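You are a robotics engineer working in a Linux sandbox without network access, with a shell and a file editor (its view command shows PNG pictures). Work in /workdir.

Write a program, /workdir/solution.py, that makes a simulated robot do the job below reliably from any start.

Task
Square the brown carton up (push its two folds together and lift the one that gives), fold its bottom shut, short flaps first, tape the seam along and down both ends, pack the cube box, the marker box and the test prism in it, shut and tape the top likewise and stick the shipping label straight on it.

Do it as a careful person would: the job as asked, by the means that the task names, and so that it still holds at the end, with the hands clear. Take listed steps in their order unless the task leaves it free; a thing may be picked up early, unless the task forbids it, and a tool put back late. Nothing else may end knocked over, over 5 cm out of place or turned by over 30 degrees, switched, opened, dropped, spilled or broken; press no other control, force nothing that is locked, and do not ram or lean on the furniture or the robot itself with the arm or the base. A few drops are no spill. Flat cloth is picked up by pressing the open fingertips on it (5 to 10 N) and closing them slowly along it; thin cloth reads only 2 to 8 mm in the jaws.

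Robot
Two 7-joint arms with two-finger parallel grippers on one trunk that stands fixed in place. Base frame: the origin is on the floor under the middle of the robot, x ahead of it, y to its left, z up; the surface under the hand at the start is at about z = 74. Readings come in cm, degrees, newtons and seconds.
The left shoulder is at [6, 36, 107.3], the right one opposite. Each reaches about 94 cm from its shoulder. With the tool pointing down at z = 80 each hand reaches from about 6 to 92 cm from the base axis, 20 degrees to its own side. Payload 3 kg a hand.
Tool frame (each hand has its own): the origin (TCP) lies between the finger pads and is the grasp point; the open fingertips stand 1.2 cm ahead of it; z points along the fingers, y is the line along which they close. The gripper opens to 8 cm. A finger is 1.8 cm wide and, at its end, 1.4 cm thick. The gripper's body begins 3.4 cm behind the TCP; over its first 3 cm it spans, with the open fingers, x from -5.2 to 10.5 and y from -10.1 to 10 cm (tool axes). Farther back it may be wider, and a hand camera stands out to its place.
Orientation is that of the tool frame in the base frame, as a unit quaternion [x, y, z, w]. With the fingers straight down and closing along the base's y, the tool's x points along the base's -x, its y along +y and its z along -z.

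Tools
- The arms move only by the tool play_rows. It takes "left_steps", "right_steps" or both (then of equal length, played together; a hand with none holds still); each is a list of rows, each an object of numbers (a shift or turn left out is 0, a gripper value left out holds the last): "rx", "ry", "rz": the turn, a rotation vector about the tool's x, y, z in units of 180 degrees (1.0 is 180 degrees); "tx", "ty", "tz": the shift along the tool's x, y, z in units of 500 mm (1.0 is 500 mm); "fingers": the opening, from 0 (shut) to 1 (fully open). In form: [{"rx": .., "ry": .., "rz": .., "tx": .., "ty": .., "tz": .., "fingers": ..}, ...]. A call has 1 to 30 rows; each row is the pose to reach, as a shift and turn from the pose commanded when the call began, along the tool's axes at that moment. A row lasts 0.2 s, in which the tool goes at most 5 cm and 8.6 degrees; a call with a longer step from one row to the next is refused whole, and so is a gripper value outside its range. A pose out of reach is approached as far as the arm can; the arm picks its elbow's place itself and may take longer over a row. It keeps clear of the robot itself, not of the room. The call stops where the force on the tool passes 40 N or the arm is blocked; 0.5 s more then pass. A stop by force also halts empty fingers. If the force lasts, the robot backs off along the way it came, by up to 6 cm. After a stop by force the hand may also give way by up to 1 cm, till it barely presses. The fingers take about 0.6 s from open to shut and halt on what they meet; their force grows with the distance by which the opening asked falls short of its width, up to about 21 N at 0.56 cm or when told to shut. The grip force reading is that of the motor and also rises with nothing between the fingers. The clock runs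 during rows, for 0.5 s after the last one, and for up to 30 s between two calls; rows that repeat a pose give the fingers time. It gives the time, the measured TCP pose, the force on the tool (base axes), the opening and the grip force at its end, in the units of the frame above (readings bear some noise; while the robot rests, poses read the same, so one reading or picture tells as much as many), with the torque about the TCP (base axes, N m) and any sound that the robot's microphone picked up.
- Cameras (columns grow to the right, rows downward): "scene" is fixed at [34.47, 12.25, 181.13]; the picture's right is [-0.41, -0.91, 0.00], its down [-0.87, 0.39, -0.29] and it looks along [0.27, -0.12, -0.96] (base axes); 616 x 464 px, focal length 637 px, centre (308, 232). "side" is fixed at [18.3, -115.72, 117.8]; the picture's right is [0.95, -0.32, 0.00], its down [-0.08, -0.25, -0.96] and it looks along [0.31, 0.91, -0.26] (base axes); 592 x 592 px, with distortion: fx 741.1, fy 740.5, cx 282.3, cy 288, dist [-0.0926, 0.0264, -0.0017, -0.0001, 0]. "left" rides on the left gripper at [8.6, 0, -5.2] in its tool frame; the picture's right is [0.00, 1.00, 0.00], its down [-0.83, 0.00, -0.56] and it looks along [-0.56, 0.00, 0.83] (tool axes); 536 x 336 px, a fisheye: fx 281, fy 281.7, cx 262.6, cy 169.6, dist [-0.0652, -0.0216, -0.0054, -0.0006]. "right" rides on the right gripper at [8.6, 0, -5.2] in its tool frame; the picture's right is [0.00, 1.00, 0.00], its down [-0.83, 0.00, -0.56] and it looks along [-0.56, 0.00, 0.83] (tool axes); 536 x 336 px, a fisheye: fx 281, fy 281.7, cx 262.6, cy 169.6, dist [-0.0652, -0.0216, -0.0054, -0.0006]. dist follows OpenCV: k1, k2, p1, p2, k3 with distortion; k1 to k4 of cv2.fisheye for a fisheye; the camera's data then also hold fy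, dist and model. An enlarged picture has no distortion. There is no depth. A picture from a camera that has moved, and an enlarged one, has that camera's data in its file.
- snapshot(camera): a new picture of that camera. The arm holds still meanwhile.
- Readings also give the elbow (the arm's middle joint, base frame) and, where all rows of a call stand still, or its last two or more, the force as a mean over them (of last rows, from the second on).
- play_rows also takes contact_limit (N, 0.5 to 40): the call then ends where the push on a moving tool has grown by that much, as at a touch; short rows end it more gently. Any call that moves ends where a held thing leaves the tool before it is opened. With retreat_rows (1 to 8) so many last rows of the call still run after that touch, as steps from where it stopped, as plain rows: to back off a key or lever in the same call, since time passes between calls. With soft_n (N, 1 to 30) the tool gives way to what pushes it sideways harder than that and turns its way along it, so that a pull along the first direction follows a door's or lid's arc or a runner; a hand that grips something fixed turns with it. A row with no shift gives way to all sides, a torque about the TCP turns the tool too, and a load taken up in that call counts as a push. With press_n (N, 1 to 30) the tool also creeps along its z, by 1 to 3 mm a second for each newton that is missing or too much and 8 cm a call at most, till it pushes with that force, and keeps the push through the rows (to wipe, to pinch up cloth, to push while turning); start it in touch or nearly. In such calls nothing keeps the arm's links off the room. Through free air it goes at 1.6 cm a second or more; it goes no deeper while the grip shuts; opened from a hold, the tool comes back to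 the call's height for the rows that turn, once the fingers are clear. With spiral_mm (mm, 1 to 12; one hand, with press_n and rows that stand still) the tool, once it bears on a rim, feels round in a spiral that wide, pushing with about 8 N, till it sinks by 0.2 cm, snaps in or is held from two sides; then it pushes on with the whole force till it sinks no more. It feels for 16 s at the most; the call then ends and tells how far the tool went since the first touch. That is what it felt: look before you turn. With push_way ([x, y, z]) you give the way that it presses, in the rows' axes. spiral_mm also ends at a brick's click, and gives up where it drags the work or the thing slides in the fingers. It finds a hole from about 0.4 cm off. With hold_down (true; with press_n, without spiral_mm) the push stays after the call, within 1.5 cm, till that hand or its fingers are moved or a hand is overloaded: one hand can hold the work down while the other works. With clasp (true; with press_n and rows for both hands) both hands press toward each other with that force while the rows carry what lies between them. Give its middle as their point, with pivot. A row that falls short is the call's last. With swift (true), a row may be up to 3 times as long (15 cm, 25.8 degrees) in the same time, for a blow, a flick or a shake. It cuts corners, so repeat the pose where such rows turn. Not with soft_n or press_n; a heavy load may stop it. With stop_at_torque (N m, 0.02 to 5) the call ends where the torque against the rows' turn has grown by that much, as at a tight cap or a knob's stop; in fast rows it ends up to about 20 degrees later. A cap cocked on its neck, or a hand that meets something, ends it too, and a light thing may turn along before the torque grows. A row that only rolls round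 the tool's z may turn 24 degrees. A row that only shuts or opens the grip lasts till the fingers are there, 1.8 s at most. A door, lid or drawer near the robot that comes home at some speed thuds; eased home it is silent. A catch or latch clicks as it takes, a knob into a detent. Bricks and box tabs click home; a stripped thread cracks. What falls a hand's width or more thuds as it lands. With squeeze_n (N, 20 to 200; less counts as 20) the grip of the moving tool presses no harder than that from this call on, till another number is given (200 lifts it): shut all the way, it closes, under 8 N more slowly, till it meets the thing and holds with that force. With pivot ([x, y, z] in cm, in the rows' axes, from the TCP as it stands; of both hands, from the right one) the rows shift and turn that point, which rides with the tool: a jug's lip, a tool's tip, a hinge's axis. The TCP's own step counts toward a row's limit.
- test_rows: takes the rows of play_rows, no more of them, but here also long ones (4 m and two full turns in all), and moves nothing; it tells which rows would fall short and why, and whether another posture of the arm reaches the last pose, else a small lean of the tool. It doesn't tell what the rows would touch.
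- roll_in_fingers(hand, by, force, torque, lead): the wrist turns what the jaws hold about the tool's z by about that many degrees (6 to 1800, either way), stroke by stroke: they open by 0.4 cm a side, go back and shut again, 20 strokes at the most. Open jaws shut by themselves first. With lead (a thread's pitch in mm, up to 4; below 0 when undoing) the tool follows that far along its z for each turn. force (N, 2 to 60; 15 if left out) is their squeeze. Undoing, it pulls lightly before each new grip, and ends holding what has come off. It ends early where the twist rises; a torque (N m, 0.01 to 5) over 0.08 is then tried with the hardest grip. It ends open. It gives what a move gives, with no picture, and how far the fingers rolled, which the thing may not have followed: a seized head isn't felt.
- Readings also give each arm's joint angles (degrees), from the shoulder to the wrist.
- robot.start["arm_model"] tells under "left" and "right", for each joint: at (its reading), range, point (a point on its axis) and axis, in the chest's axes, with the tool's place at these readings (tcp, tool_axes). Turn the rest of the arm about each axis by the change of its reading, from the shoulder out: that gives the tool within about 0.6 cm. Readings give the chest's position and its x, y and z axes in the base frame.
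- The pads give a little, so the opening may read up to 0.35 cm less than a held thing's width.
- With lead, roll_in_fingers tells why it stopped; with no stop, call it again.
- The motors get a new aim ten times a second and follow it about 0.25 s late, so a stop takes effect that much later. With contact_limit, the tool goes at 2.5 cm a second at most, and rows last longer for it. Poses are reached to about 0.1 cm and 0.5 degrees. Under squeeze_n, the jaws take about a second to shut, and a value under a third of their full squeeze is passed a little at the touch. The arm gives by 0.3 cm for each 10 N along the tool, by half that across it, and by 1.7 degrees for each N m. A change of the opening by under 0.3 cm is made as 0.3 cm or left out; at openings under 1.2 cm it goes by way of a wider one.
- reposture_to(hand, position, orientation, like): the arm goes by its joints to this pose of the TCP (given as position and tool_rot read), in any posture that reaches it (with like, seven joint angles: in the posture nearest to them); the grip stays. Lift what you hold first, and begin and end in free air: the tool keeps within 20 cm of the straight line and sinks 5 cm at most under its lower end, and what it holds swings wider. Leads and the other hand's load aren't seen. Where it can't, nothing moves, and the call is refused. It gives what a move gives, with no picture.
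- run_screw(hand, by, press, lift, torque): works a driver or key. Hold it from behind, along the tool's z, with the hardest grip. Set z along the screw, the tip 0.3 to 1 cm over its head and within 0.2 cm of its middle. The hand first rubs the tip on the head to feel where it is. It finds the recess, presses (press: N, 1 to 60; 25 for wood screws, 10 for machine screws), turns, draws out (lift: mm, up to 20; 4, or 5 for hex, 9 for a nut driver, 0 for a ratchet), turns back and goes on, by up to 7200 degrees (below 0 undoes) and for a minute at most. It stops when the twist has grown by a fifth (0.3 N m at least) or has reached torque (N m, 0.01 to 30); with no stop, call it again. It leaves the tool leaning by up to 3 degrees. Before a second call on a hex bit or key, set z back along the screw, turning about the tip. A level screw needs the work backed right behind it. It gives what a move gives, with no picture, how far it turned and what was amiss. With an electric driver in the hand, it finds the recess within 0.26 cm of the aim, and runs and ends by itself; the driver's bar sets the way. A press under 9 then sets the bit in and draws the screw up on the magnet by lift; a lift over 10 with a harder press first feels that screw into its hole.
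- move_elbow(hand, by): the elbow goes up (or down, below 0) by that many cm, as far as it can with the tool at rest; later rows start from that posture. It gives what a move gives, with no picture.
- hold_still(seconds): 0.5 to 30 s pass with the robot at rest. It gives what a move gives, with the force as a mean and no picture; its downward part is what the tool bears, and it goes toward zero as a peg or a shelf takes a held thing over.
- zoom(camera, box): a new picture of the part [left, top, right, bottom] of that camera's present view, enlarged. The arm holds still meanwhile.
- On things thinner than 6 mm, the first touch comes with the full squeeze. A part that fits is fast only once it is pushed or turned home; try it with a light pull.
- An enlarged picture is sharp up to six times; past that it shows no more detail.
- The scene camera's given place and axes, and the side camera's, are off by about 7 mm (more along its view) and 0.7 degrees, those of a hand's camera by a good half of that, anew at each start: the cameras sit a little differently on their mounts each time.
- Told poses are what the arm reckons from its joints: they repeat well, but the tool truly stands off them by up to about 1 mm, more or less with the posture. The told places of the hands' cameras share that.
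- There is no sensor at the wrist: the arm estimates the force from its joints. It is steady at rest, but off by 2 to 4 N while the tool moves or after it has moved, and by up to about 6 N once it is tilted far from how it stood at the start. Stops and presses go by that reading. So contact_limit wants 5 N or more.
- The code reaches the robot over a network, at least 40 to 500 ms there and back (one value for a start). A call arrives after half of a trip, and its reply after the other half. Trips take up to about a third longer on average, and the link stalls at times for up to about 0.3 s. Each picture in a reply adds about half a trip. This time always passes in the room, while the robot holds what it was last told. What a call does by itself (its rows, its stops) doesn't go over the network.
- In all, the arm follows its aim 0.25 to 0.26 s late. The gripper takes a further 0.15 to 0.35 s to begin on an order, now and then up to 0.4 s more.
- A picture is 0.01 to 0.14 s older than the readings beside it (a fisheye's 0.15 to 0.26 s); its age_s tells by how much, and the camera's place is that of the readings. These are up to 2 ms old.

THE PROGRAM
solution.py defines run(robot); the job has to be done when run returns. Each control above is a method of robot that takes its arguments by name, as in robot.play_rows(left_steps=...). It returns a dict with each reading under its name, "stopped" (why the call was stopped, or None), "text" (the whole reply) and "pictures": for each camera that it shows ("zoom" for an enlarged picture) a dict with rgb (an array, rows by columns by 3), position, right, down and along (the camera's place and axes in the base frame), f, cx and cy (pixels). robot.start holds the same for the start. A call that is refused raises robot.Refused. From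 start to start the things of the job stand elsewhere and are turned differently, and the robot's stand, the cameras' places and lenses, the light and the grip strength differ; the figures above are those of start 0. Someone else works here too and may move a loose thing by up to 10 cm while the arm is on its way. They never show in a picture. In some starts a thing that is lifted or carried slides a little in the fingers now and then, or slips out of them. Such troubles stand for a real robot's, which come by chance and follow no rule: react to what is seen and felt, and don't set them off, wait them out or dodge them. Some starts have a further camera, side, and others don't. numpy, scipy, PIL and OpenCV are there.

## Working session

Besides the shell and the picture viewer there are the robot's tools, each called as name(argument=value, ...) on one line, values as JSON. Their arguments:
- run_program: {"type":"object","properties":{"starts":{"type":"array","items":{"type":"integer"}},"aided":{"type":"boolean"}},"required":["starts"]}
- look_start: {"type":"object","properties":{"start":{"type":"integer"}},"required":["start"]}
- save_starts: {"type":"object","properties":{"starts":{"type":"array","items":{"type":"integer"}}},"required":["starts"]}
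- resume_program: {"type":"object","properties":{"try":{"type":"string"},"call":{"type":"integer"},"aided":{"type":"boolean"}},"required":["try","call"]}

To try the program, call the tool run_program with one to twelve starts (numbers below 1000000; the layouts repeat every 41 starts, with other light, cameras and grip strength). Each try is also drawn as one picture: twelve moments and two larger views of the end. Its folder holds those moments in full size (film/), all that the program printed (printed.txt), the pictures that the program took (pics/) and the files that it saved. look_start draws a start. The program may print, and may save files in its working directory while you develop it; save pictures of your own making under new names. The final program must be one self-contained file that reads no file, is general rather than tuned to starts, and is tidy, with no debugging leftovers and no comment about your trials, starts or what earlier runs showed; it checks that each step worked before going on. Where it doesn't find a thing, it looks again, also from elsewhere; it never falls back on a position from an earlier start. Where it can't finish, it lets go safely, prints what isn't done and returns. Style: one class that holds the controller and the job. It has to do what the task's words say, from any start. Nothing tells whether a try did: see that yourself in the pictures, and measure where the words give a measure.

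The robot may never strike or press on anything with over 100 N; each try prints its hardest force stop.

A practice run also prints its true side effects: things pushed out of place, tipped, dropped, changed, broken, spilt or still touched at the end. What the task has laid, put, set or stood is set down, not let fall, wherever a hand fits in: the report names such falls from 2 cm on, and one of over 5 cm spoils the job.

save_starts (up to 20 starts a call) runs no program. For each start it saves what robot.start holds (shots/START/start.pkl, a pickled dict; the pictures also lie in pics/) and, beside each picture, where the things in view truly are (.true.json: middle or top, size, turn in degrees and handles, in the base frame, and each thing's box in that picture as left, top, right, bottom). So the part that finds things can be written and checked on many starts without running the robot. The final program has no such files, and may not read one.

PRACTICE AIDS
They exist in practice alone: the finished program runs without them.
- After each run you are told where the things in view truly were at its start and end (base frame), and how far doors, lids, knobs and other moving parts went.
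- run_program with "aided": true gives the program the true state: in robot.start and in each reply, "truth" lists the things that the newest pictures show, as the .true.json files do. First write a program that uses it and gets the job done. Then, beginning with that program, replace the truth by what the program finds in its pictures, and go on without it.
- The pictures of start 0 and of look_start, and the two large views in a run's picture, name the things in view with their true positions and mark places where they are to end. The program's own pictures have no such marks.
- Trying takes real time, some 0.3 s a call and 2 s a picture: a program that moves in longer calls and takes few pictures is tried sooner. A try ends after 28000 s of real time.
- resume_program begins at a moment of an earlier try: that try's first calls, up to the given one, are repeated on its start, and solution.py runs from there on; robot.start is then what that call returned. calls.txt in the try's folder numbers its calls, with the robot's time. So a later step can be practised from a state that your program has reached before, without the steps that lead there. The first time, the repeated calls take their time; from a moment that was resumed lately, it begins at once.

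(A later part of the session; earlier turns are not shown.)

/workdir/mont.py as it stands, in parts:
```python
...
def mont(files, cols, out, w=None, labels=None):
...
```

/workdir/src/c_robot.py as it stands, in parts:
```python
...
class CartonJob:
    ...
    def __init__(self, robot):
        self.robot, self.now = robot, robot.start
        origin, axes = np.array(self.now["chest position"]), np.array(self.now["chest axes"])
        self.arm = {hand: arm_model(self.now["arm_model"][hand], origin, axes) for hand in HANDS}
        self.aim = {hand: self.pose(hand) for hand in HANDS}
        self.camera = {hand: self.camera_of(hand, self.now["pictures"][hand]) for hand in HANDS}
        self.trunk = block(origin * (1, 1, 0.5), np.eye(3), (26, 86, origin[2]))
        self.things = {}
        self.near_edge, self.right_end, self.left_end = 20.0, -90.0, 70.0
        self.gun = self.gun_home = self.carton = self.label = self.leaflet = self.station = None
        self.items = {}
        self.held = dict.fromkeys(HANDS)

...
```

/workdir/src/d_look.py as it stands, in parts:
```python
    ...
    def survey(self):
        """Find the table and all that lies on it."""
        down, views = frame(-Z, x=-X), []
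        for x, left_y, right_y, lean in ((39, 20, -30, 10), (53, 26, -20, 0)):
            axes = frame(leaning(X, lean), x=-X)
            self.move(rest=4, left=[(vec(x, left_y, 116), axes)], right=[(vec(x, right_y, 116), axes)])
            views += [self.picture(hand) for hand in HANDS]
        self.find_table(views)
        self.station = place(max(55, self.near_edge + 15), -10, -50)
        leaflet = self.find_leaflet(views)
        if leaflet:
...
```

```bash
cd /workdir && sed -i 's/        down, views = frame(-Z, x=-X), \[\]/        views = []/' src/d_look.py && sed -i 's/        self.held = dict.fromkeys(HANDS)/        self.held = dict.fromkeys(HANDS)\n        self.lower = OPEN/' src/c_robot.py && ./mk plans
```

```text
(no output)
```

run_program(starts=[0,7,34,1], aided=true)

```text
start 0: the program ran to its end; ended at 105 s after 39 calls; force stops 0; side effects: none; picture: runs/039_start0/film.png
truly, at the start (base frame, cm): brown carton middle [59.2, -11.2, 74.2], turned -86.0 degrees; cube box middle [45.8, 42.3, 75.5], turned -3.0 degrees; brown carton inside top [54.8, -11.6, 82.3], turned -86.0 degrees; marker box middle [51.3, 20.2, 75.7], turned 110.0 degrees; test prism middle [58.3, 35.9, 75.8], turned 150.0 degrees; shipping label middle [71.8, 23.9, 81.5], turned -61.0 degrees; brown carton left bottom flap middle [50.3, -8.9, 74.8], turned to 0.0 degrees (shut 90.0, open 0.0); brown carton front bottom flap middle [50.1, -11.9, 74.2], turned to 0.0 degrees (shut 90.0, open 0.0); brown carton left wall middle [59.0, -8.2, 74.8], turned to 2.0 degrees (shut 90.0, open 0.0); brown carton back bottom flap middle [51.3, -27.9, 75.1], turned to 0.0 degrees (shut 90.0, open 0.0); brown carton back wall middle [60.4, -27.2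, 75.1], turned to 178.0 degrees (shut 90.0, open 0.0); brown carton right bottom flap middle [51.9, -30.8, 74.5], turned to -0.0 degrees (shut 90.0, open 0.0); brown carton right wall middle [60.7, -30.2, 74.5], turned to 2.0 degrees (shut 90.0, open 0.0); brown carton left top flap middle [67.7, -7.6, 74.8], turned to 0.0 degrees (shut 90.0, open 0.0); brown carton front top flap middle [68.3, -10.5, 74.2], turned to 0.0 degrees (shut 90.0, open 0.0); brown carton back top flap middle [69.5, -26.5, 75.1], turned to 0.0 degrees (shut 90.0, open 0.0)
truly, at the end (base frame, cm): brown carton middle [58.8, -3.9, 74.2], turned -86.0 degrees; cube box middle [45.8, 42.3, 75.5], turned -3.0 degrees; brown carton inside top [54.3, -4.3, 82.3], turned -86.0 degrees; marker box middle [51.3, 20.2, 75.7], turned 110.0 degrees; test prism middle [58.3, 35.9, 75.8], turned 150.0 degrees; shipping label middle [71.8, 23.9, 81.5], turned -61.0 degrees; brown carton back bottom flap middle [50.8, -19.4, 80.6], turned to 0.0 degrees (shut 90.0, open 0.0); brown carton right bottom flap middle [51.4, -23.0, 77.2], turned to -0.0 degrees (shut 90.0, open 0.0); brown carton left bottom flap middle [49.8, -0.9, 77.6], turned to -0.0 degrees (shut 90.0, open 0.0); brown carton back wall middle [59.9, -18.7, 80.6], turned to 157.7 degrees (shut 90.0, open 0.0); brown carton left wall middle [58.5, -0.3, 77.6], turned to 22.3 degrees (shut 90.0, open 0.0); brown carton right wall middle [60.2, -22.4, 77.2], turned to 22.3 degrees (shut 90.0, open 0.0)
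truly, parts that move: brown carton left bottom flap turns from 90 (shut) to 0 (open) degrees: 0 at the start, 0 to 0 on the way, -0 at the end; brown carton front bottom flap turns from 90 (shut) to 0 (open) degrees: 0 at the start, 0 to 0 on the way, 0 at the end; brown carton left wall turns from 90 (shut) to 0 (open) degrees: 2 at the start, 2 to 78.4 on the way, 22.3 at the end; brown carton back bottom flap turns from 90 (shut) to 0 (open) degrees: 0 at the start, 0 to 0 on the way, 0 at the end; brown carton back wall turns from 90 (shut) to 0 (open) degrees: 178 at the start, 101.6 to 178 on the way, 157.7 at the end; brown carton right bottom flap turns from 90 (shut) to 0 (open) degrees: -0 at the start, -0 to -0 on the way, -0 at the end; brown carton right wall turns from 90 (shut) to 0 (open) degrees: 2 at the start, 2 to 78.4 on the way, 22.3 at the end; brown carton left top flap turns from 90 (shut) to 0 (open) degrees: 0 at the start, 0 to 0 on the way, -0 at the end
tab 34 52 -72 leaf [78.4 -9. ] cam [ 0.3  0.2 -0.2  0.1 -0.   0.2] [-0.3  0.1  0.1 -0.4  0.2 -0.2] carton:[0.1 0. ]0 pe gun:[0.5 0.1]1  label:[-0.1  0.1]-0 er box:[0.  0.1]-1  prism:[0.  0.2]-0 be box:[-0.1  0.3]-1
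== survey call 11 t 13 cpu 3
== room call 20 t 32 cpu 1
LOST C[58.8, -3.9, 74.2] y-86 t0 I[54.3, -4.3, 82.3] w[22.3] b-,-0,0,-0 t-,-,-,- 
FAILED in square call 39: the carton is not as it should be

start 7: the program ran to its end; ended at 99 s after 40 calls; force stops 0; side effects: none; picture: runs/039_start7/film.png
truly, at the start (base frame, cm): brown carton middle [71.6, -15.6, 74.2], turned -69.0 degrees; cube box middle [57.1, 12.4, 75.5], turned 123.0 degrees; brown carton inside top [67.5, -17.2, 82.3], turned -69.0 degrees; marker box middle [71.5, 9.9, 75.7], turned -45.0 degrees; test prism middle [68.3, 27.1, 75.8], turned 138.0 degrees; shipping label middle [84.6, 23.3, 81.5], turned -109.0 degrees; brown carton left bottom flap middle [62.4, -15.9, 74.8], turned to 0.0 degrees (shut 90.0, open 0.0); brown carton front bottom flap middle [63.1, -18.9, 74.2], turned to 0.0 degrees (shut 90.0, open 0.0); brown carton left wall middle [70.6, -12.8, 74.8], turned to 2.0 degrees (shut 90.0, open 0.0); brown carton back bottom flap middle [68.8, -33.8, 75.1], turned to 0.0 degrees (shut 90.0, open 0.0); brown carton right bottom flap middle [70.2, -36.5, 74.5], turned to -0.0 degrees (shut 90.0, open 0.0); brown carton back wall middle [77.3, -30.6, 75.1], turned to 178.0 degrees (shut 90.0, open 0.0); brown carton left top flap middle [78.7, -9.7, 74.8], turned to 0.0 degrees (shut 90.0, open 0.0); brown carton front top flap middle [80.2, -12.4, 74.2], turned to 0.0 degrees (shut 90.0, open 0.0); label feeder middle [87.1, 22.4, 77.7], turned -109.0 degrees; brown carton back top flap middle [85.8, -27.4, 75.1], turned to 0.0 degrees (shut 90.0, open 0.0)
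truly, at the end (base frame, cm): brown carton middle [68.9, -8.6, 74.2], turned -69.0 degrees; cube box middle [57.1, 12.4, 75.5], turned 123.0 degrees; brown carton inside top [64.7, -10.2, 82.3], turned -69.0 degrees; marker box middle [71.5, 9.9, 75.7], turned -45.0 degrees; test prism middle [68.3, 27.1, 75.8], turned 138.0 degrees; shipping label middle [84.6, 23.3, 81.5], turned -109.0 degrees; brown carton back bottom flap middle [65.7, -25.7, 80.5], turned to 0.0 degrees (shut 90.0, open 0.0); brown carton right bottom flap middle [67.3, -29.0, 77.2], turned to -0.0 degrees (shut 90.0, open 0.0); brown carton back wall middle [74.2, -22.5, 80.5], turned to 158.2 degrees (shut 90.0, open 0.0); brown carton left bottom flap middle [59.4, -8.3, 77.5], turned to -0.0 degrees (shut 90.0, open 0.0)
truly, parts that move: brown carton left bottom flap turns from 90 (shut) to 0 (open) degrees: 0 at the start, 0 to 0 on the way, -0 at the end; brown carton front bottom flap turns from 90 (shut) to 0 (open) degrees: 0 at the start, 0 to 0.1 on the way, 0.1 at the end; brown carton left wall turns from 90 (shut) to 0 (open) degrees: 2 at the start, 2 to 77.8 on the way, 21.8 at the end; brown carton back bottom flap turns from 90 (shut) to 0 (open) degrees: 0 at the start, 0 to 0 on the way, 0 at the end; brown carton right bottom flap turns from 90 (shut) to 0 (open) degrees: -0 at the start, -0 to -0 on the way, -0 at the end; brown carton back wall turns from 90 (shut) to 0 (open) degrees: 178 at the start, 102.2 to 178 on the way, 158.2 at the end; brown carton left top flap turns from 90 (shut) to 0 (open) degrees: 0 at the start, 0 to 0 on the way, -0 at the end; brown carton front top flap turns from 90 (shut) to 0 (open) degrees: 0 at the start, 0 to 0.1 on the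 way, 0.1 at the end
tab 48 48 -77 leaf [ 95.  -22.1] cam [-0.  -0.  -0.1  0.1 -0.1  0. ] [-0.5  0.2  0.8 -0.   0.5  0.1] carton:[ 0.2 -0. ]-0 pe gun:-  label:[-0.1 -0. ]0 er box:[0. 0.]1  prism:[-0.   0.2]1 be box:[ 0.3 -0.4]0
== survey call 11 t 12 cpu 4
== room call 20 t 30 cpu 1
LOST C[68.9, -8.6, 74.2] y-69 t0 I[64.7, -10.2, 82.3] w[] b-,-0,0,-0 t-,-,-,- 
FAILED in square call 40: the carton is not as it should be

start 34: the program ran to its end; ended at 65 s after 29 calls; force stops 1, the hardest at 42 N; side effects: none; picture: runs/039_start34/film.png
truly, at the start (base frame, cm): brown carton middle [50.2, -4.2, 74.2], turned -89.0 degrees; cube box middle [31.5, 7.1, 75.5], turned 51.0 degrees; brown carton inside top [45.7, -4.3, 82.3], turned -89.0 degrees; marker box middle [41.9, 14.7, 75.7], turned 106.0 degrees; test prism middle [36.3, 29.3, 75.8], turned -48.0 degrees; shipping label middle [62.5, 16.6, 81.5], turned -114.0 degrees; brown carton back wall middle [50.5, -20.2, 75.1], turned to 178.0 degrees (shut 90.0, open 0.0); label feeder middle [64.9, 15.5, 77.7], turned -114.0 degrees; brown carton back bottom flap middle [41.4, -20.4, 75.1], turned to 0.0 degrees (shut 90.0, open 0.0); brown carton back top flap middle [59.6, -20.0, 75.1], turned to 0.0 degrees (shut 90.0, open 0.0); brown carton right wall middle [50.6, -23.2, 74.5], turned to 2.0 degrees (shut 90.0, open 0.0); brown carton left wall middle [50.1, -1.2, 74.8], turned to 2.0 degrees (shut 90.0, open 0.0); brown carton front bottom flap middle [41.0, -4.4, 74.2], turned to 0.0 degrees (shut 90.0, open 0.0); brown carton front top flap middle [59.3, -4.0, 74.2], turned to 0.0 degrees (shut 90.0, open 0.0); brown carton right bottom flap middle [41.8, -23.4,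 74.5], turned to -0.0 degrees (shut 90.0, open 0.0); brown carton right top flap middle [59.3, -23.0, 74.5], turned to -0.0 degrees (shut 90.0, open 0.0)
truly, at the end (base frame, cm): cube box middle [31.5, 7.1, 75.5], turned 51.0 degrees; brown carton inside top [42.0, -5.2, 82.3], turned -100.0 degrees; marker box middle [41.9, 14.7, 75.7], turned 106.0 degrees; test prism middle [36.3, 29.3, 75.8], turned -48.0 degrees; shipping label middle [62.5, 16.6, 81.5], turned -114.0 degrees; brown carton left wall middle [47.0, -2.9, 75.6], turned to 7.5 degrees (shut 90.0, open 0.0); brown carton left top flap middle [55.6, -4.3, 75.6], turned to -0.0 degrees (shut 90.0, open 0.0); brown carton left bottom flap middle [38.3, -1.4, 75.6], turned to -0.0 degrees (shut 90.0, open 0.0); brown carton back wall middle [43.8, -21.6, 76.7], turned to 172.5 degrees (shut 90.0, open 0.0); brown carton right wall middle [43.2, -24.6, 75.2], turned to 7.5 degrees (shut 90.0, open 0.0); brown carton front top flap middle [55.4, -7.5, 74.2], turned to 0.1 degrees (shut 90.0, open 0.0); brown carton front bottom flap middle [37.4, -4.4, 74.2], turned to 0.5 degrees (shut 90.0, open 0.0); brown carton right bottom flap middle [34.6, -23.1, 75.2], turned to 0.0 degrees (shut 90.0, open 0.0); brown carton back bottom flap middle [34.8, -20.0, 76.7], turned to -0.0 degrees (shut 90.0, open 0.0); brown carton right top flap middle [51.9, -26.1, 75.2], turned to -0.0 degrees (shut 90.0, open 0.0); brown carton back top flap middle [52.8, -23.1, 76.7], turned to -0.0 degrees (shut 90.0, open 0.0)
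truly, parts that move: brown carton back wall turns from 90 (shut) to 0 (open) degrees: 178 at the start, 172.5 to 178 on the way, 172.5 at the end; brown carton back bottom flap turns from 90 (shut) to 0 (open) degrees: 0 at the start, 0 to 0 on the way, -0 at the end; brown carton back top flap turns from 90 (shut) to 0 (open) degrees: 0 at the start, 0 to 0 on the way, -0 at the end; brown carton right wall turns from 90 (shut) to 0 (open) degrees: 2 at the start, 2 to 7.5 on the way, 7.5 at the end; brown carton left wall turns from 90 (shut) to 0 (open) degrees: 2 at the start, 2 to 7.5 on the way, 7.5 at the end; brown carton front bottom flap turns from 90 (shut) to 0 (open) degrees: 0 at the start, 0 to 0.5 on the way, 0.5 at the end; brown carton front top flap turns from 90 (shut) to 0 (open) degrees: 0 at the start, 0 to 0.1 on the way, 0.1 at the end; brown carton right bottom flap turns from 90 (shut) to 0 (open) degrees: -0 at the start, -0 to -0 on the way, 0 at the end
tab 25 47 -76 leaf [ 73.9 -16.9] cam [ 0.   0.  -0.   0.2  0.1  0.3] [ 0.4  0.  -0.5 -0.5  0.1 -0.1] carton:[-0. -0.]0 pe gun:[ 0.5 -0. ]0  label:[-0.1  0.1]0 er box:[-0.   0.1]-1  prism:[0.1 0.3]2 be box:[-0.1  0.3]0
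== survey call 11 t 16 cpu 3
saw [46.1 -7. ] y-100.2 o2.7 f[] s0.99 | C[46.1, -7.1, 74.2] y-100 t0 I[41.7, -6.3, 82.3] w[2.0] b0,0,0,0 t-,0,0,- 
== room call 22 t 43 cpu 1
! 29 stopped in row 18 (right hand): the force on the tool passed its limit at 42 N (the readings are from after the stop); the commanded pose is now the measured one 
FAILED in square call 29: a move was stopped (stopped in row 18 (right hand): the force on the tool passed its limit at 42 N (the readings are from after the stop); the commanded pose is now the measured one)

start 1: the program ran to its end; ended at 111 s after 40 calls; force stops 0; side effects: none; picture: runs/039_start1/film.png
truly, at the start (base frame, cm): brown carton middle [64.1, -9.6, 74.2], turned -77.0 degrees; cube box middle [60.9, 10.4, 75.5], turned 113.0 degrees; brown carton inside top [59.8, -10.7, 82.3], turned -77.0 degrees; marker box middle [77.4, 16.1, 75.7], turned -13.0 degrees; test prism middle [61.5, 29.4, 75.8], turned 125.0 degrees; shipping label middle [75.8, 30.3, 81.5], turned -108.0 degrees; brown carton back bottom flap middle [58.9, -27.3, 75.1], turned to 0.0 degrees (shut 90.0, open 0.0); brown carton back wall middle [67.8, -25.2, 75.1], turned to 178.0 degrees (shut 90.0, open 0.0); brown carton right bottom flap middle [60.0, -30.1, 74.5], turned to -0.0 degrees (shut 90.0, open 0.0); brown carton right wall middle [68.5, -28.2, 74.5], turned to 2.0 degrees (shut 90.0, open 0.0); brown carton back top flap middle [76.7, -23.1, 75.1], turned to 0.0 degrees (shut 90.0, open 0.0); brown carton front bottom flap middle [55.2, -11.7, 74.2], turned to 0.0 degrees (shut 90.0, open 0.0); brown carton right top flap middle [77.0, -26.1, 74.5], turned to -0.0 degrees (shut 90.0, open 0.0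); brown carton left bottom flap middle [54.9, -8.7, 74.8], turned to 0.0 degrees (shut 90.0, open 0.0); brown carton left wall middle [63.4, -6.7, 74.8], turned to 2.0 degrees (shut 90.0, open 0.0); red tape gun middle [74.6, -46.8, 76.9], turned 24.0 degrees
truly, at the end (base frame, cm): brown carton middle [67.2, -10.3, 74.2], turned -89.0 degrees; cube box middle [60.9, 10.4, 75.5], turned 113.0 degrees; brown carton inside top [62.8, -10.3, 82.3], turned -89.0 degrees; marker box middle [77.4, 16.1, 75.7], turned -13.0 degrees; test prism middle [61.5, 29.4, 75.8], turned 125.0 degrees; shipping label middle [75.8, 30.3, 81.5], turned -108.0 degrees; brown carton right bottom flap middle [58.6, -21.4, 82.4], turned to 0.0 degrees (shut 90.0, open 0.0); brown carton back bottom flap middle [58.1, -10.1, 90.5], turned to 0.0 degrees (shut 90.0, open 0.0); brown carton right wall middle [67.3, -21.3, 82.4], turned to 91.0 degrees (shut 90.0, open 0.0); brown carton left bottom flap middle [58.3, 1.0, 82.4], turned to -0.0 degrees (shut 90.0, open 0.0); brown carton back wall middle [67.2, -10.0, 90.5], turned to 89.0 degrees (shut 90.0, open 0.0); brown carton front bottom flap middle [58.1, -10.4, 74.2], turned to 0.1 degrees (shut 90.0, open 0.0); brown carton left wall middle [67.1, 1.1, 82.4], turned to 91.0 degrees (shut 90.0, open 0.0); brown carton back top flap middle [76.3, -9.9, 90.5], turned to 0.0 degrees (shut 90.0, open 0.0); brown carton right top flap middle [76.1, -21.2, 82.4], turned to 0.0 degrees (shut 90.0, open 0.0); brown carton left top flap middle [75.8, 1.2, 82.4], turned to -0.0 degrees (shut 90.0, open 0.0)
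truly, parts that move: brown carton back bottom flap turns from 90 (shut) to 0 (open) degrees: 0 at the start, 0 to 0 on the way, 0 at the end; brown carton back wall turns from 90 (shut) to 0 (open) degrees: 178 at the start, 45 to 178 on the way, 89 at the end; brown carton right bottom flap turns from 90 (shut) to 0 (open) degrees: -0 at the start, -0 to -0 on the way, 0 at the end; brown carton right wall turns from 90 (shut) to 0 (open) degrees: 2 at the start, 2 to 135 on the way, 91 at the end; brown carton back top flap turns from 90 (shut) to 0 (open) degrees: 0 at the start, 0 to 0 on the way, 0 at the end; brown carton front bottom flap turns from 90 (shut) to 0 (open) degrees: 0 at the start, 0 to 0.1 on the way, 0.1 at the end; brown carton right top flap turns from 90 (shut) to 0 (open) degrees: -0 at the start, -0 to -0 on the way, 0 at the end; brown carton left bottom flap turns from 90 (shut) to 0 (open) degrees: 0 at the start, 0 to 0 on the way, -0 at the end
tab 52 47 -72 leaf [91.1 -8.2] cam [ 0.1  0.2  0.4  0.1 -0.2  0.1] [ 0.  -0.3 -0.3  0.1 -0.2 -0.1] carton:[ 0.2 -0. ]0 pe gun:-  label:[0.  0.2]0 er box:[0.3 0.2]-0  prism:[0.2 0.3]1 be box:[ 0.4 -0.2]-1
== survey call 11 t 13 cpu 3
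saw [67.3 -9.9] y-89.5 o2.6 f[] s0.95 | C[67.2, -10.0, 74.2] y-89 t0 I[62.7, -10.0, 82.3] w[2.0] b-,0,0,- t-,-,-,- 
== room call 22 t 37 cpu 1
saw [ 67.4 -10.1] y-89.3 o90.8 f[] s0.90 | C[67.2, -10.3, 74.2] y-89 t0 I[62.8, -10.3, 82.3] w[91.0] b-,0,0,-0 t-,0,0,-0 
== square call 38 t 107 cpu 1
plan ['right'] 569.2 [array([136,  94, -74, 138, 164,   4,  30])]
plan ['right'] 118.8 [array([-49, -65, 100, 137, 155,   2,  13])]
FAILED in stand call 39: ))
  File "solution.py", line 1326, in call
    r = CartonJob.call(self, control, **a)
  File "solution.py", line 458, in call
    reply = getattr(self.robot, control)(**arguments)
           ~~~~~~~~~~~~^^
Refused: it found no way there; nothing moved
```

```bash
cd /workdir && for s in 0 34 1; do echo == $s; sed -n '/== room/,$p' runs/039_start$s/log.txt | cut -c1-260 | head -30; done; cat sq.py | head -80
```

```text
== 0
## == room call 20 t 32 cpu 1
## plan ['left', 'right'] 1.0 [array([ 33,  25,  -2, 115,   6,  38, -59]), array([ -3,  19,  -4, 122,  32,  48, -34])]
21 repo t35 l[58.2  4.3 87.5] F[ 0.  -0.4  1.5] g8.00 q[ 34  25  -3 116   6  38 -60] r[ 54.5 -63.4  89.2] F[1.  0.7 0.8] g5.49 q[ -5  16 -24 132  28  25 -52]
22 repo t37 l[58.2  4.4 87.5] F[ 0.7 -1.1  0.5] g8.00 q[ 34  25  -3 116   6  38 -60] r[ 61.1 -37.9  88.5] F[ 1.6  1.1 -0.1] g5.49 q[ -3  19  -4 123  32  47 -35]
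23 play t40 l[58.4  1.3 77.5] F[0.9 1.5 0.4] g5.00 q[ 34  39  -1 109   6  30 -58] r[ 61.4 -37.8  78.5] F[0.6 0.9 0.2] g4.01 q[ -4  32  -1 120  37  38 -41]
24 play t42 l[58.4  1.3 75.5] F[ 0.7 -0.2  2.2] g5.00 q[ 34  42  -1 108   6  28 -58] r[ 61.3 -37.9  76.5] F[0.7 1.  0.6] g4.01 q[ -5  35   0 119  38  37 -42]
25 play t44 l[58.6  1.4 75.5] F[-2.1 12.2  2.4] g5.02 q[ 34  42  -1 108   6  29 -58] r[ 61.2 -35.8  76.6] F[  1.6 -12.7   0.2] g4.29 q[ -3  34   0 120  39  35 -40]
26 play t51 l[58.5  1.5 75.6] F[-0.   7.3 -3.5] g5.02 q[  8  44  25 115  23  12 -84] r[ 60.4 -23.6  91.3] F[-2.9 -9.3 16.8] g4.08 q[ 15  14  -3 126  11  40  -1]
27 play t54 l[57.5 14.  97.8] F[-1.   0.5 -0.1] g5.00 q[ 17   8   6 123   2  48 -65] r[ 60.4 -23.3  90.5] F[-0.6  0.7  0.9] g4.01 q[ 15  15  -3 126  11  39   0]
28 play t59 l[57.5 14.  97.8] F[-0.2  1.1  0. ] g5.00 q[ 17   8   6 123   2  48 -65] r[59.3 -9.3 87. ] F[ 0.2 -0.7  0.6] g4.01 q[ 24  24   1 119   9  36  14]
29 hold t90 l[57.5 14.  97.8] F[-0.2  1.2  0.1] g5.00 q[ 17   8   6 123   2  48 -65] r[59.3 -9.3 87. ] F[ 0.2 -0.8  0.7] g4.01 q[ 24  24   1 119   9  36  14]
30 play t94 l[57.5 14.  97.8] F[-0.5  1.3  0. ] g5.00 q[ 17   8   6 123   2  48 -65] r[ 60.2 -20.7  91.5] F[-0.   1.7  1. ] g4.01 q[ 16  15  -2 125  10  40   3]
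31 play t95 l[57.5 14.  97.8] F[0.3 1.2 0.6] g5.00 q[ 17   8   6 123   2  48 -65] r[ 60.2 -21.7  98.5] F[-0.2  1.1 -0.4] g4.01 q[ 16   8  -2 123   8  49   4]
32 repo t97 l[ 40.2  13.  115. ] F[ 0.4 -0.9  1.4] g5.00 q[ 34 -31  -2 139   3  64 -27] r[ 60.2 -21.6  98.5] F[ 0.7  0.3 -0.1] g4.01 q[ 16   8  -2 123   8  49   4]
33 repo t100 l[ 40.2  13.  115. ] F[0.1 1.  0.5] g5.00 q[ 34 -31  -2 139   3  64 -26] r[ 40.2 -33.  115. ] F[0.7 0.9 1.1] g4.01 q[ 16 -44 -11 147  -2  71 -51]
34 hold t101 l[ 40.2  13.  115. ] F[0.1 1.1 0.7] g5.00 q[ 34 -31  -2 139   3  64 -26] r[ 40.2 -33.  115. ] F[0.6 1.1 1. ] g4.01 q[ 16 -44 -11 147  -2  72 -50]
37 hold t104 l[ 40.2  13.  115. ] F[0.1 1.1 0.7] g5.00 q[ 34 -31  -2 139   3  64 -26] r[ 40.2 -33.  115. ] F[0.6 1.1 1. ] g4.01 q[ 16 -44 -11 147  -2  72 -50]
## LOST C[58.8, -3.9, 74.2] y-86 t0 I[54.3, -4.3, 82.3] w[22.3] b-,-0,0,-0 t-,-,-,- 
## FAILED in square call 39: the carton is not as it should be
Traceback (most recent call last):
  File "solution.py", line 1392, in run
    step()
    ~~~~^^
  File "solution.py", line 1107, in square_up
    self.look_at_lying(88)
    ~~~~~~~~~~~~~~~~~~^^^^
  File "solution.py", line 957, in look_at_lying
    return self.look_at_carton(lambda values: lying_shape(values[0], far), [opening], [30], guess)
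           ~~~~~~~~~~~~~~~~~~~^^^^^^^^^^^^^^^^^^^^^^^^^^^^^^^^^^^^^^^^^^^^^^^^^^^^^^^^^^^^^^^^^^^^
  File "solution.py", line 1367, in look_at_carton
== 34
## == room call 22 t 43 cpu 1
## plan ['left', 'right'] 3.2 [array([ 25,  12,   7, 136,   2,  30, -70]), array([-78, -50,  80, 159,  82,  72, -50])]
23 repo t48 l[48.8  8.2 87.5] F[-0.5  1.4 -0.4] g4.00 q[ 28  12   5 136   3  30 -70] r[ 36.9 -33.  115. ] F[1.3 0.7 0.3] g4.00 q[ 14 -50 -10 151  -1  74 -51]
24 repo t51 l[48.9  8.3 87.5] F[0.  0.1 1.5] g4.00 q[ 28  12   5 136   3  30 -70] r[ 39.  -27.8 107. ] F[0.  1.2 2.9] g4.00 q[-28 -48  33 155  38  71 -48]
25 repo t53 l[48.9  8.3 87.5] F[-0.4  0.6  0.6] g4.00 q[ 28  12   5 136   3  30 -70] r[ 41.4 -33.4  88.6] F[0.7 0.3 1. ] g4.00 q[-77 -45  79 159  80  68 -49]
26 play t55 l[48.3  5.3 77.6] F[-0.7 -0.8 -0.2] g5.00 q[ 28  28   7 132   0  19 -66] r[ 41.4 -33.4  78.5] F[1.7 1.7 1. ] g4.00 q[-98 -45 108 155  97  61 -61]
27 play t58 l[48.3  5.3 75.5] F[ 0.8 -0.4  1.8] g5.00 q[ 28  31   6 131  -1  17 -66] r[ 41.4 -33.4  76.5] F[2.3 1.9 1.7] g4.00 q[-102  -47  113  154  100   62  -63]
28 play t60 l[48.3  5.3 75.6] F[ 0.3 14.7  5.2] g5.00 q[ 29  31   6 131  -1  17 -65] r[ 41.7 -31.3  76.5] F[ -0.4 -15.4   2.9] g4.28 q[-98 -47 113 153 101  60 -60]
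29 play t65 l[48.6  6.6 75.5] F[-1.1  1.   1.1] g5.00 q[ -6  38  35 135  11   7 -89] r[ 42.4 -28.1  88.4] F[-0.2  2.1  0.2] g3.64 q[-67 -43  82 158  79  59 -38] !stopped in row 18 (right hand): the force on the tool passed its limit at 42 N (the readings are f
## ! 29 stopped in row 18 (right hand): the force on the tool passed its limit at 42 N (the readings are from after the stop); the commanded pose is now the measured one 
## FAILED in square call 29: a move was stopped (stopped in row 18 (right hand): the force on the tool passed its limit at 42 N (the readings are from after the stop); the commanded pose is now the measured one)
Traceback (most recent call last):
  File "solution.py", line 1392, in run
    step()
    ~~~~^^
  File "solution.py", line 1105, in square_up
    self.open_walls(flat, 2 if start < 5 else start)
    ~~~~~~~~~~~~~~~^^^^^^^^^^^^^^^^^^^^^^^^^^^^^^^^^
  File "solution.py", line 1127, in open_walls
    self.move(step=1, left=left[4:], right=right[4:])
    ~~~~~~~~~^^^^^^^^^^^^^^^^^^^^^^^^^^^^^^^^^^^^^^^^
  File "solution.py", line 499, in move
    raise RuntimeError(f"a move was stopped ({trouble})")
RuntimeError: a move was stopped (stopped in row 18 (right hand): the force on the tool passed its limit at 42 N (the readings are from after the stop); the commanded pose is now the measured one)
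== 1
## == room call 22 t 37 cpu 1
## plan ['left', 'right'] 1.2 [array([ 20,  36,   7,  97,  -2,  46, -63]), array([ -2,  27,  -3, 110,  31,  50, -28])]
23 repo t41 l[67.2  5.6 87.5] F[-1.1  0.   0.1] g4.00 q[ 20  36   7  97  -2  46 -62] r[ 53.7 -33.  115. ] F[0.5 2.1 1.2] g4.00 q[  3 -17  -2 127   6  66 -59]
24 repo t44 l[67.2  5.7 87.5] F[ 0.4 -1.5 -0.3] g4.00 q[ 20  36   7  97  -2  46 -62] r[ 67.5 -36.7  88.5] F[-0.4  1.7  2.3] g4.00 q[ -1  27  -4 110  32  50 -28]
25 play t45 l[67.2  2.7 77.5] F[ 0.  -1.7 -0.4] g5.00 q[ 22  49   7  91  -4  39 -60] r[ 67.6 -36.7  78.5] F[0.8 2.2 2.8] g4.00 q[ -3  39  -2 108  36  42 -34]
26 play t47 l[67.2  2.6 75.5] F[ 0.4 -1.1  0.9] g5.00 q[ 22  52   7  90  -4  38 -60] r[ 67.6 -36.8  76.5] F[1.6 0.4 3.5] g4.00 q[ -3  41  -1 106  36  40 -34]
27 play t50 l[67.3  2.6 75.4] F[-1.3 10.5  1.4] g5.00 q[ 23  52   6  89  -5  38 -60] r[ 67.6 -34.7  76.5] F[  1.  -11.8  -0.5] g4.15 q[ -1  41  -1 107  36  38 -32]
28 play t56 l[67.2  2.7 75.5] F[ 0.1  5.  -2.9] g5.00 q[  2  54  26  97   8  24 -79] r[ 67.6 -22.5  91.3] F[-2.2 -7.1 15.9] g4.05 q[ 18  25  -7 110  13  45   2]
29 play t60 l[67.1 15.4 97.7] F[-0.3 -1.6 -0.3] g5.00 q[  6  22  13 104  -2  54 -70] r[ 67.6 -22.4  91.3] F[-1.  -4.2 14.9] g4.03 q[ 18  25  -7 110  12  45   2]
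30 play t65 l[67.1 15.4 97.7] F[ 0.9 -1.9  0. ] g5.00 q[  6  22  13 104  -2  54 -70] r[67.3 -8.2 87.3] F[-0.2 -2.5  7.9] g4.03 q[ 27  34  -4 100  11  44  15]
31 hold t96 l[67.1 15.4 97.7] F[ 0.9 -2.   0. ] g5.00 q[  6  22  13 104  -2  54 -70] r[67.4 -8.1 87.3] F[ 0.6 -1.9  7.6] g4.00 q[ 27  34  -4 100  11  44  15]
32 play t100 l[67.1 15.4 97.7] F[ 0.8 -1.6 -0.1] g5.00 q[  6  22  13 104  -2  54 -70] r[ 67.5 -19.6  91.7] F[0.3 1.  3.9] g4.00 q[ 19  25  -6 108  12  46   5]
33 play t101 l[67.1 15.4 97.7] F[-1.4 -1.8 -1.6] g5.00 q[  6  22  13 104  -2  54 -70] r[ 67.5 -20.5  98.4] F[1.7 0.7 2.2] g4.00 q[ 19  19  -6 106  10  54   6]
34 repo t103 l[ 53.7  13.  115. ] F[-0.8 -0.3 -0.2] g5.00 q[ 16 -10   8 119   6  64 -37] r[ 67.4 -20.5  98.4] F[2.  0.7 2. ] g4.00 q[ 19  19  -6 106  10  54   6]
35 repo t106 l[ 53.7  13.  115. ] F[ 0.6 -1.6 -0.5] g5.00 q[ 16 -10   8 119   6  64 -37] r[ 53.6 -33.  115. ] F[0.7 1.7 0.9] g4.00 q[  6 -17  -4 127   6  66 -59]
36 hold t107 l[ 53.7  13.  115. ] F[ 0.8 -1.5 -0.5] g5.00 q[ 16 -10   8 119   6  64 -37] r[ 53.6 -33.  115. ] F[0.8 1.6 0.8] g4.00 q[  6 -17  -4 127   6  66 -59]
## saw [ 67.4 -10.1] y-89.3 o90.8 f[] s0.90 | C[67.2, -10.3, 74.2] y-89 t0 I[62.8, -10.3, 82.3] w[91.0] b-,0,0,-0 t-,0,0,-0 
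## == square call 38 t 107 cpu 1
## plan ['right'] 4.4 [array([ -28,   -2,   72,  154, -129,   61,   70])]
## plan ['right'] 569.2 [array([136,  94, -74, 138, 164,   4,  30])]
## plan ['right'] 2.3 [array([ -63,   35,  102,  154, -128,   66,   38])]
## plan ['right'] 118.8 [array([-49, -65, 100, 137, 155,   2,  13])]
39 repo t110 l[ 53.7  13.  115. ] F[-0.7 -1.4 -0.6] g5.00 q[ 16 -10   8 119   6  64 -37] r[ 39.2 -33.2  95.3] F[ 2.7 -1.2  0.9] g4.00 q[  1  -9  26 152 -41  74 -23]
## FAILED in stand call 39: ))
  File "solution.py", line 1326, in call
    r = CartonJob.call(self, control, **a)
  File "solution.py", line 458, in call
    reply = getattr(self.robot, control)(**arguments)
def carton(b):
    c=b.T['brown carton']; C=A(c['centre']); C[2]=74; u=rot(Z,c['yaw'])@X; return C,u,np.cross(Z,u)
def cradle(C,u,th,tau=22,w=4.,depth=None):
    """tool pose: lower pad at the right wall, upper tip on the top wall"""
    top=.7+16*sd(th); d=w*sd(tau) if depth is None else depth
    if th>90-tau: a=11+(top-d-.35)*cd(th)/sd(th)+.35/sd(th)
    else: a=11+16*cd(th)+.35*sd(th)-(d-.35-.35*cd(th))*sd(tau)/cd(tau)
    R=frame(-Z*cd(tau)-u*sd(tau),y=-u); return C+u*a+Z*(top-d)+R@A([0,w/2,-1.2]),R
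def stop(C,u,t,a=-11.,h=.25):
    R=frame(-Z*cd(t)+u*sd(t),x=-u); return C+u*a+Z*(h+1.8*sd(t))+R@A([.9,0,-1.2]),R
```

View /workdir/runs/039_start0/film.png

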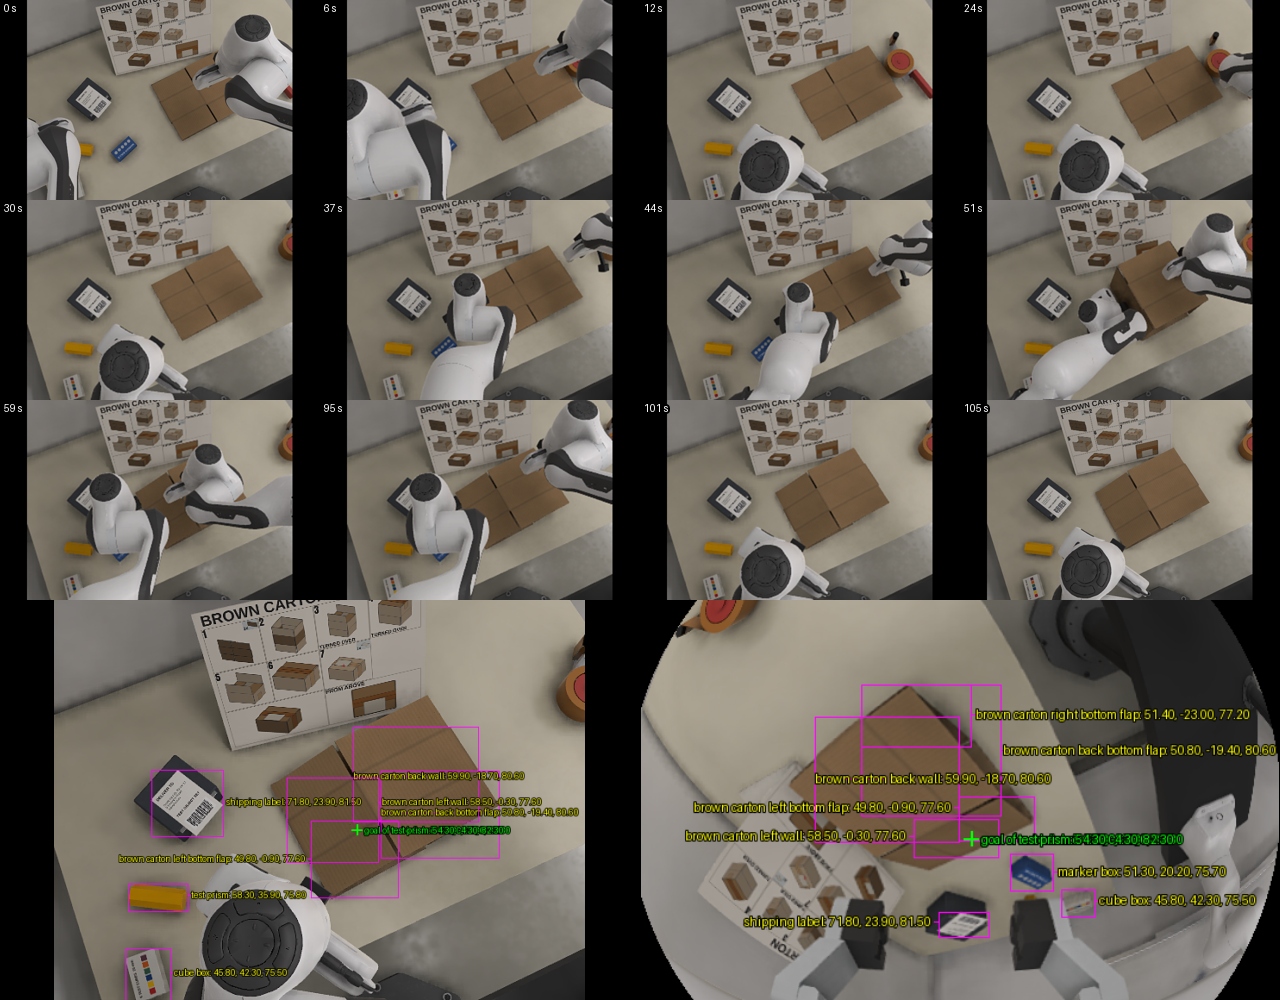

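```bash
cd /workdir && ls runs/039_start34/film; cat mont.py; python - <<'E'
import glob,cv2
from mont import mont
f=sorted(glob.glob('runs/039_start34/film/*'))
mont([cv2.imread(x) for x in f[-6:]],3,'v/a.png',600)
E
```

```text
00_0s.png
01_7s.png
02_14s.png
03_24s.png
04_30s.png
05_36s.png
06_36s.png
07_42s.png
08_48s.png
09_55s.png
10_65s.png
11_65s.png
import sys, cv2, numpy as np
import os
if __name__=="__main__" and os.path.exists(sys.argv[1]): os.remove(sys.argv[1])
def mont(files, cols, out, w=None, labels=None):
    ims=[cv2.imread(f) if isinstance(f,str) else f for f in files]
    h0,w0=ims[0].shape[:2]
    w=w or w0; h=int(h0*w/w0)
    o=[]
    for i,im in enumerate(ims):
        s=min(w/im.shape[1],h/im.shape[0])
        r=cv2.resize(im,(int(im.shape[1]*s),int(im.shape[0]*s)),interpolation=cv2.INTER_AREA if s<1 else cv2.INTER_CUBIC)
        c=np.zeros((h,w,3),np.uint8); c[:r.shape[0],:r.shape[1]]=r
        l=labels[i] if labels else (files[i][-28:] if isinstance(files[i],str) else str(i))
        cv2.putText(c,l,(3,14),0,0.45,(0,0,0),3);cv2.putText(c,l,(3,14),0,0.45,(0,255,255),1)
        o.append(c)
    while len(o)%cols: o.append(np.zeros_like(o[0]))
    cv2.imwrite(out,np.vstack([np.hstack(o[i:i+cols]) for i in range(0,len(o),cols)]))
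if __name__=='__main__':
    mont(sys.argv[4:],int(sys.argv[2]),sys.argv[1],int(sys.argv[3]))
```

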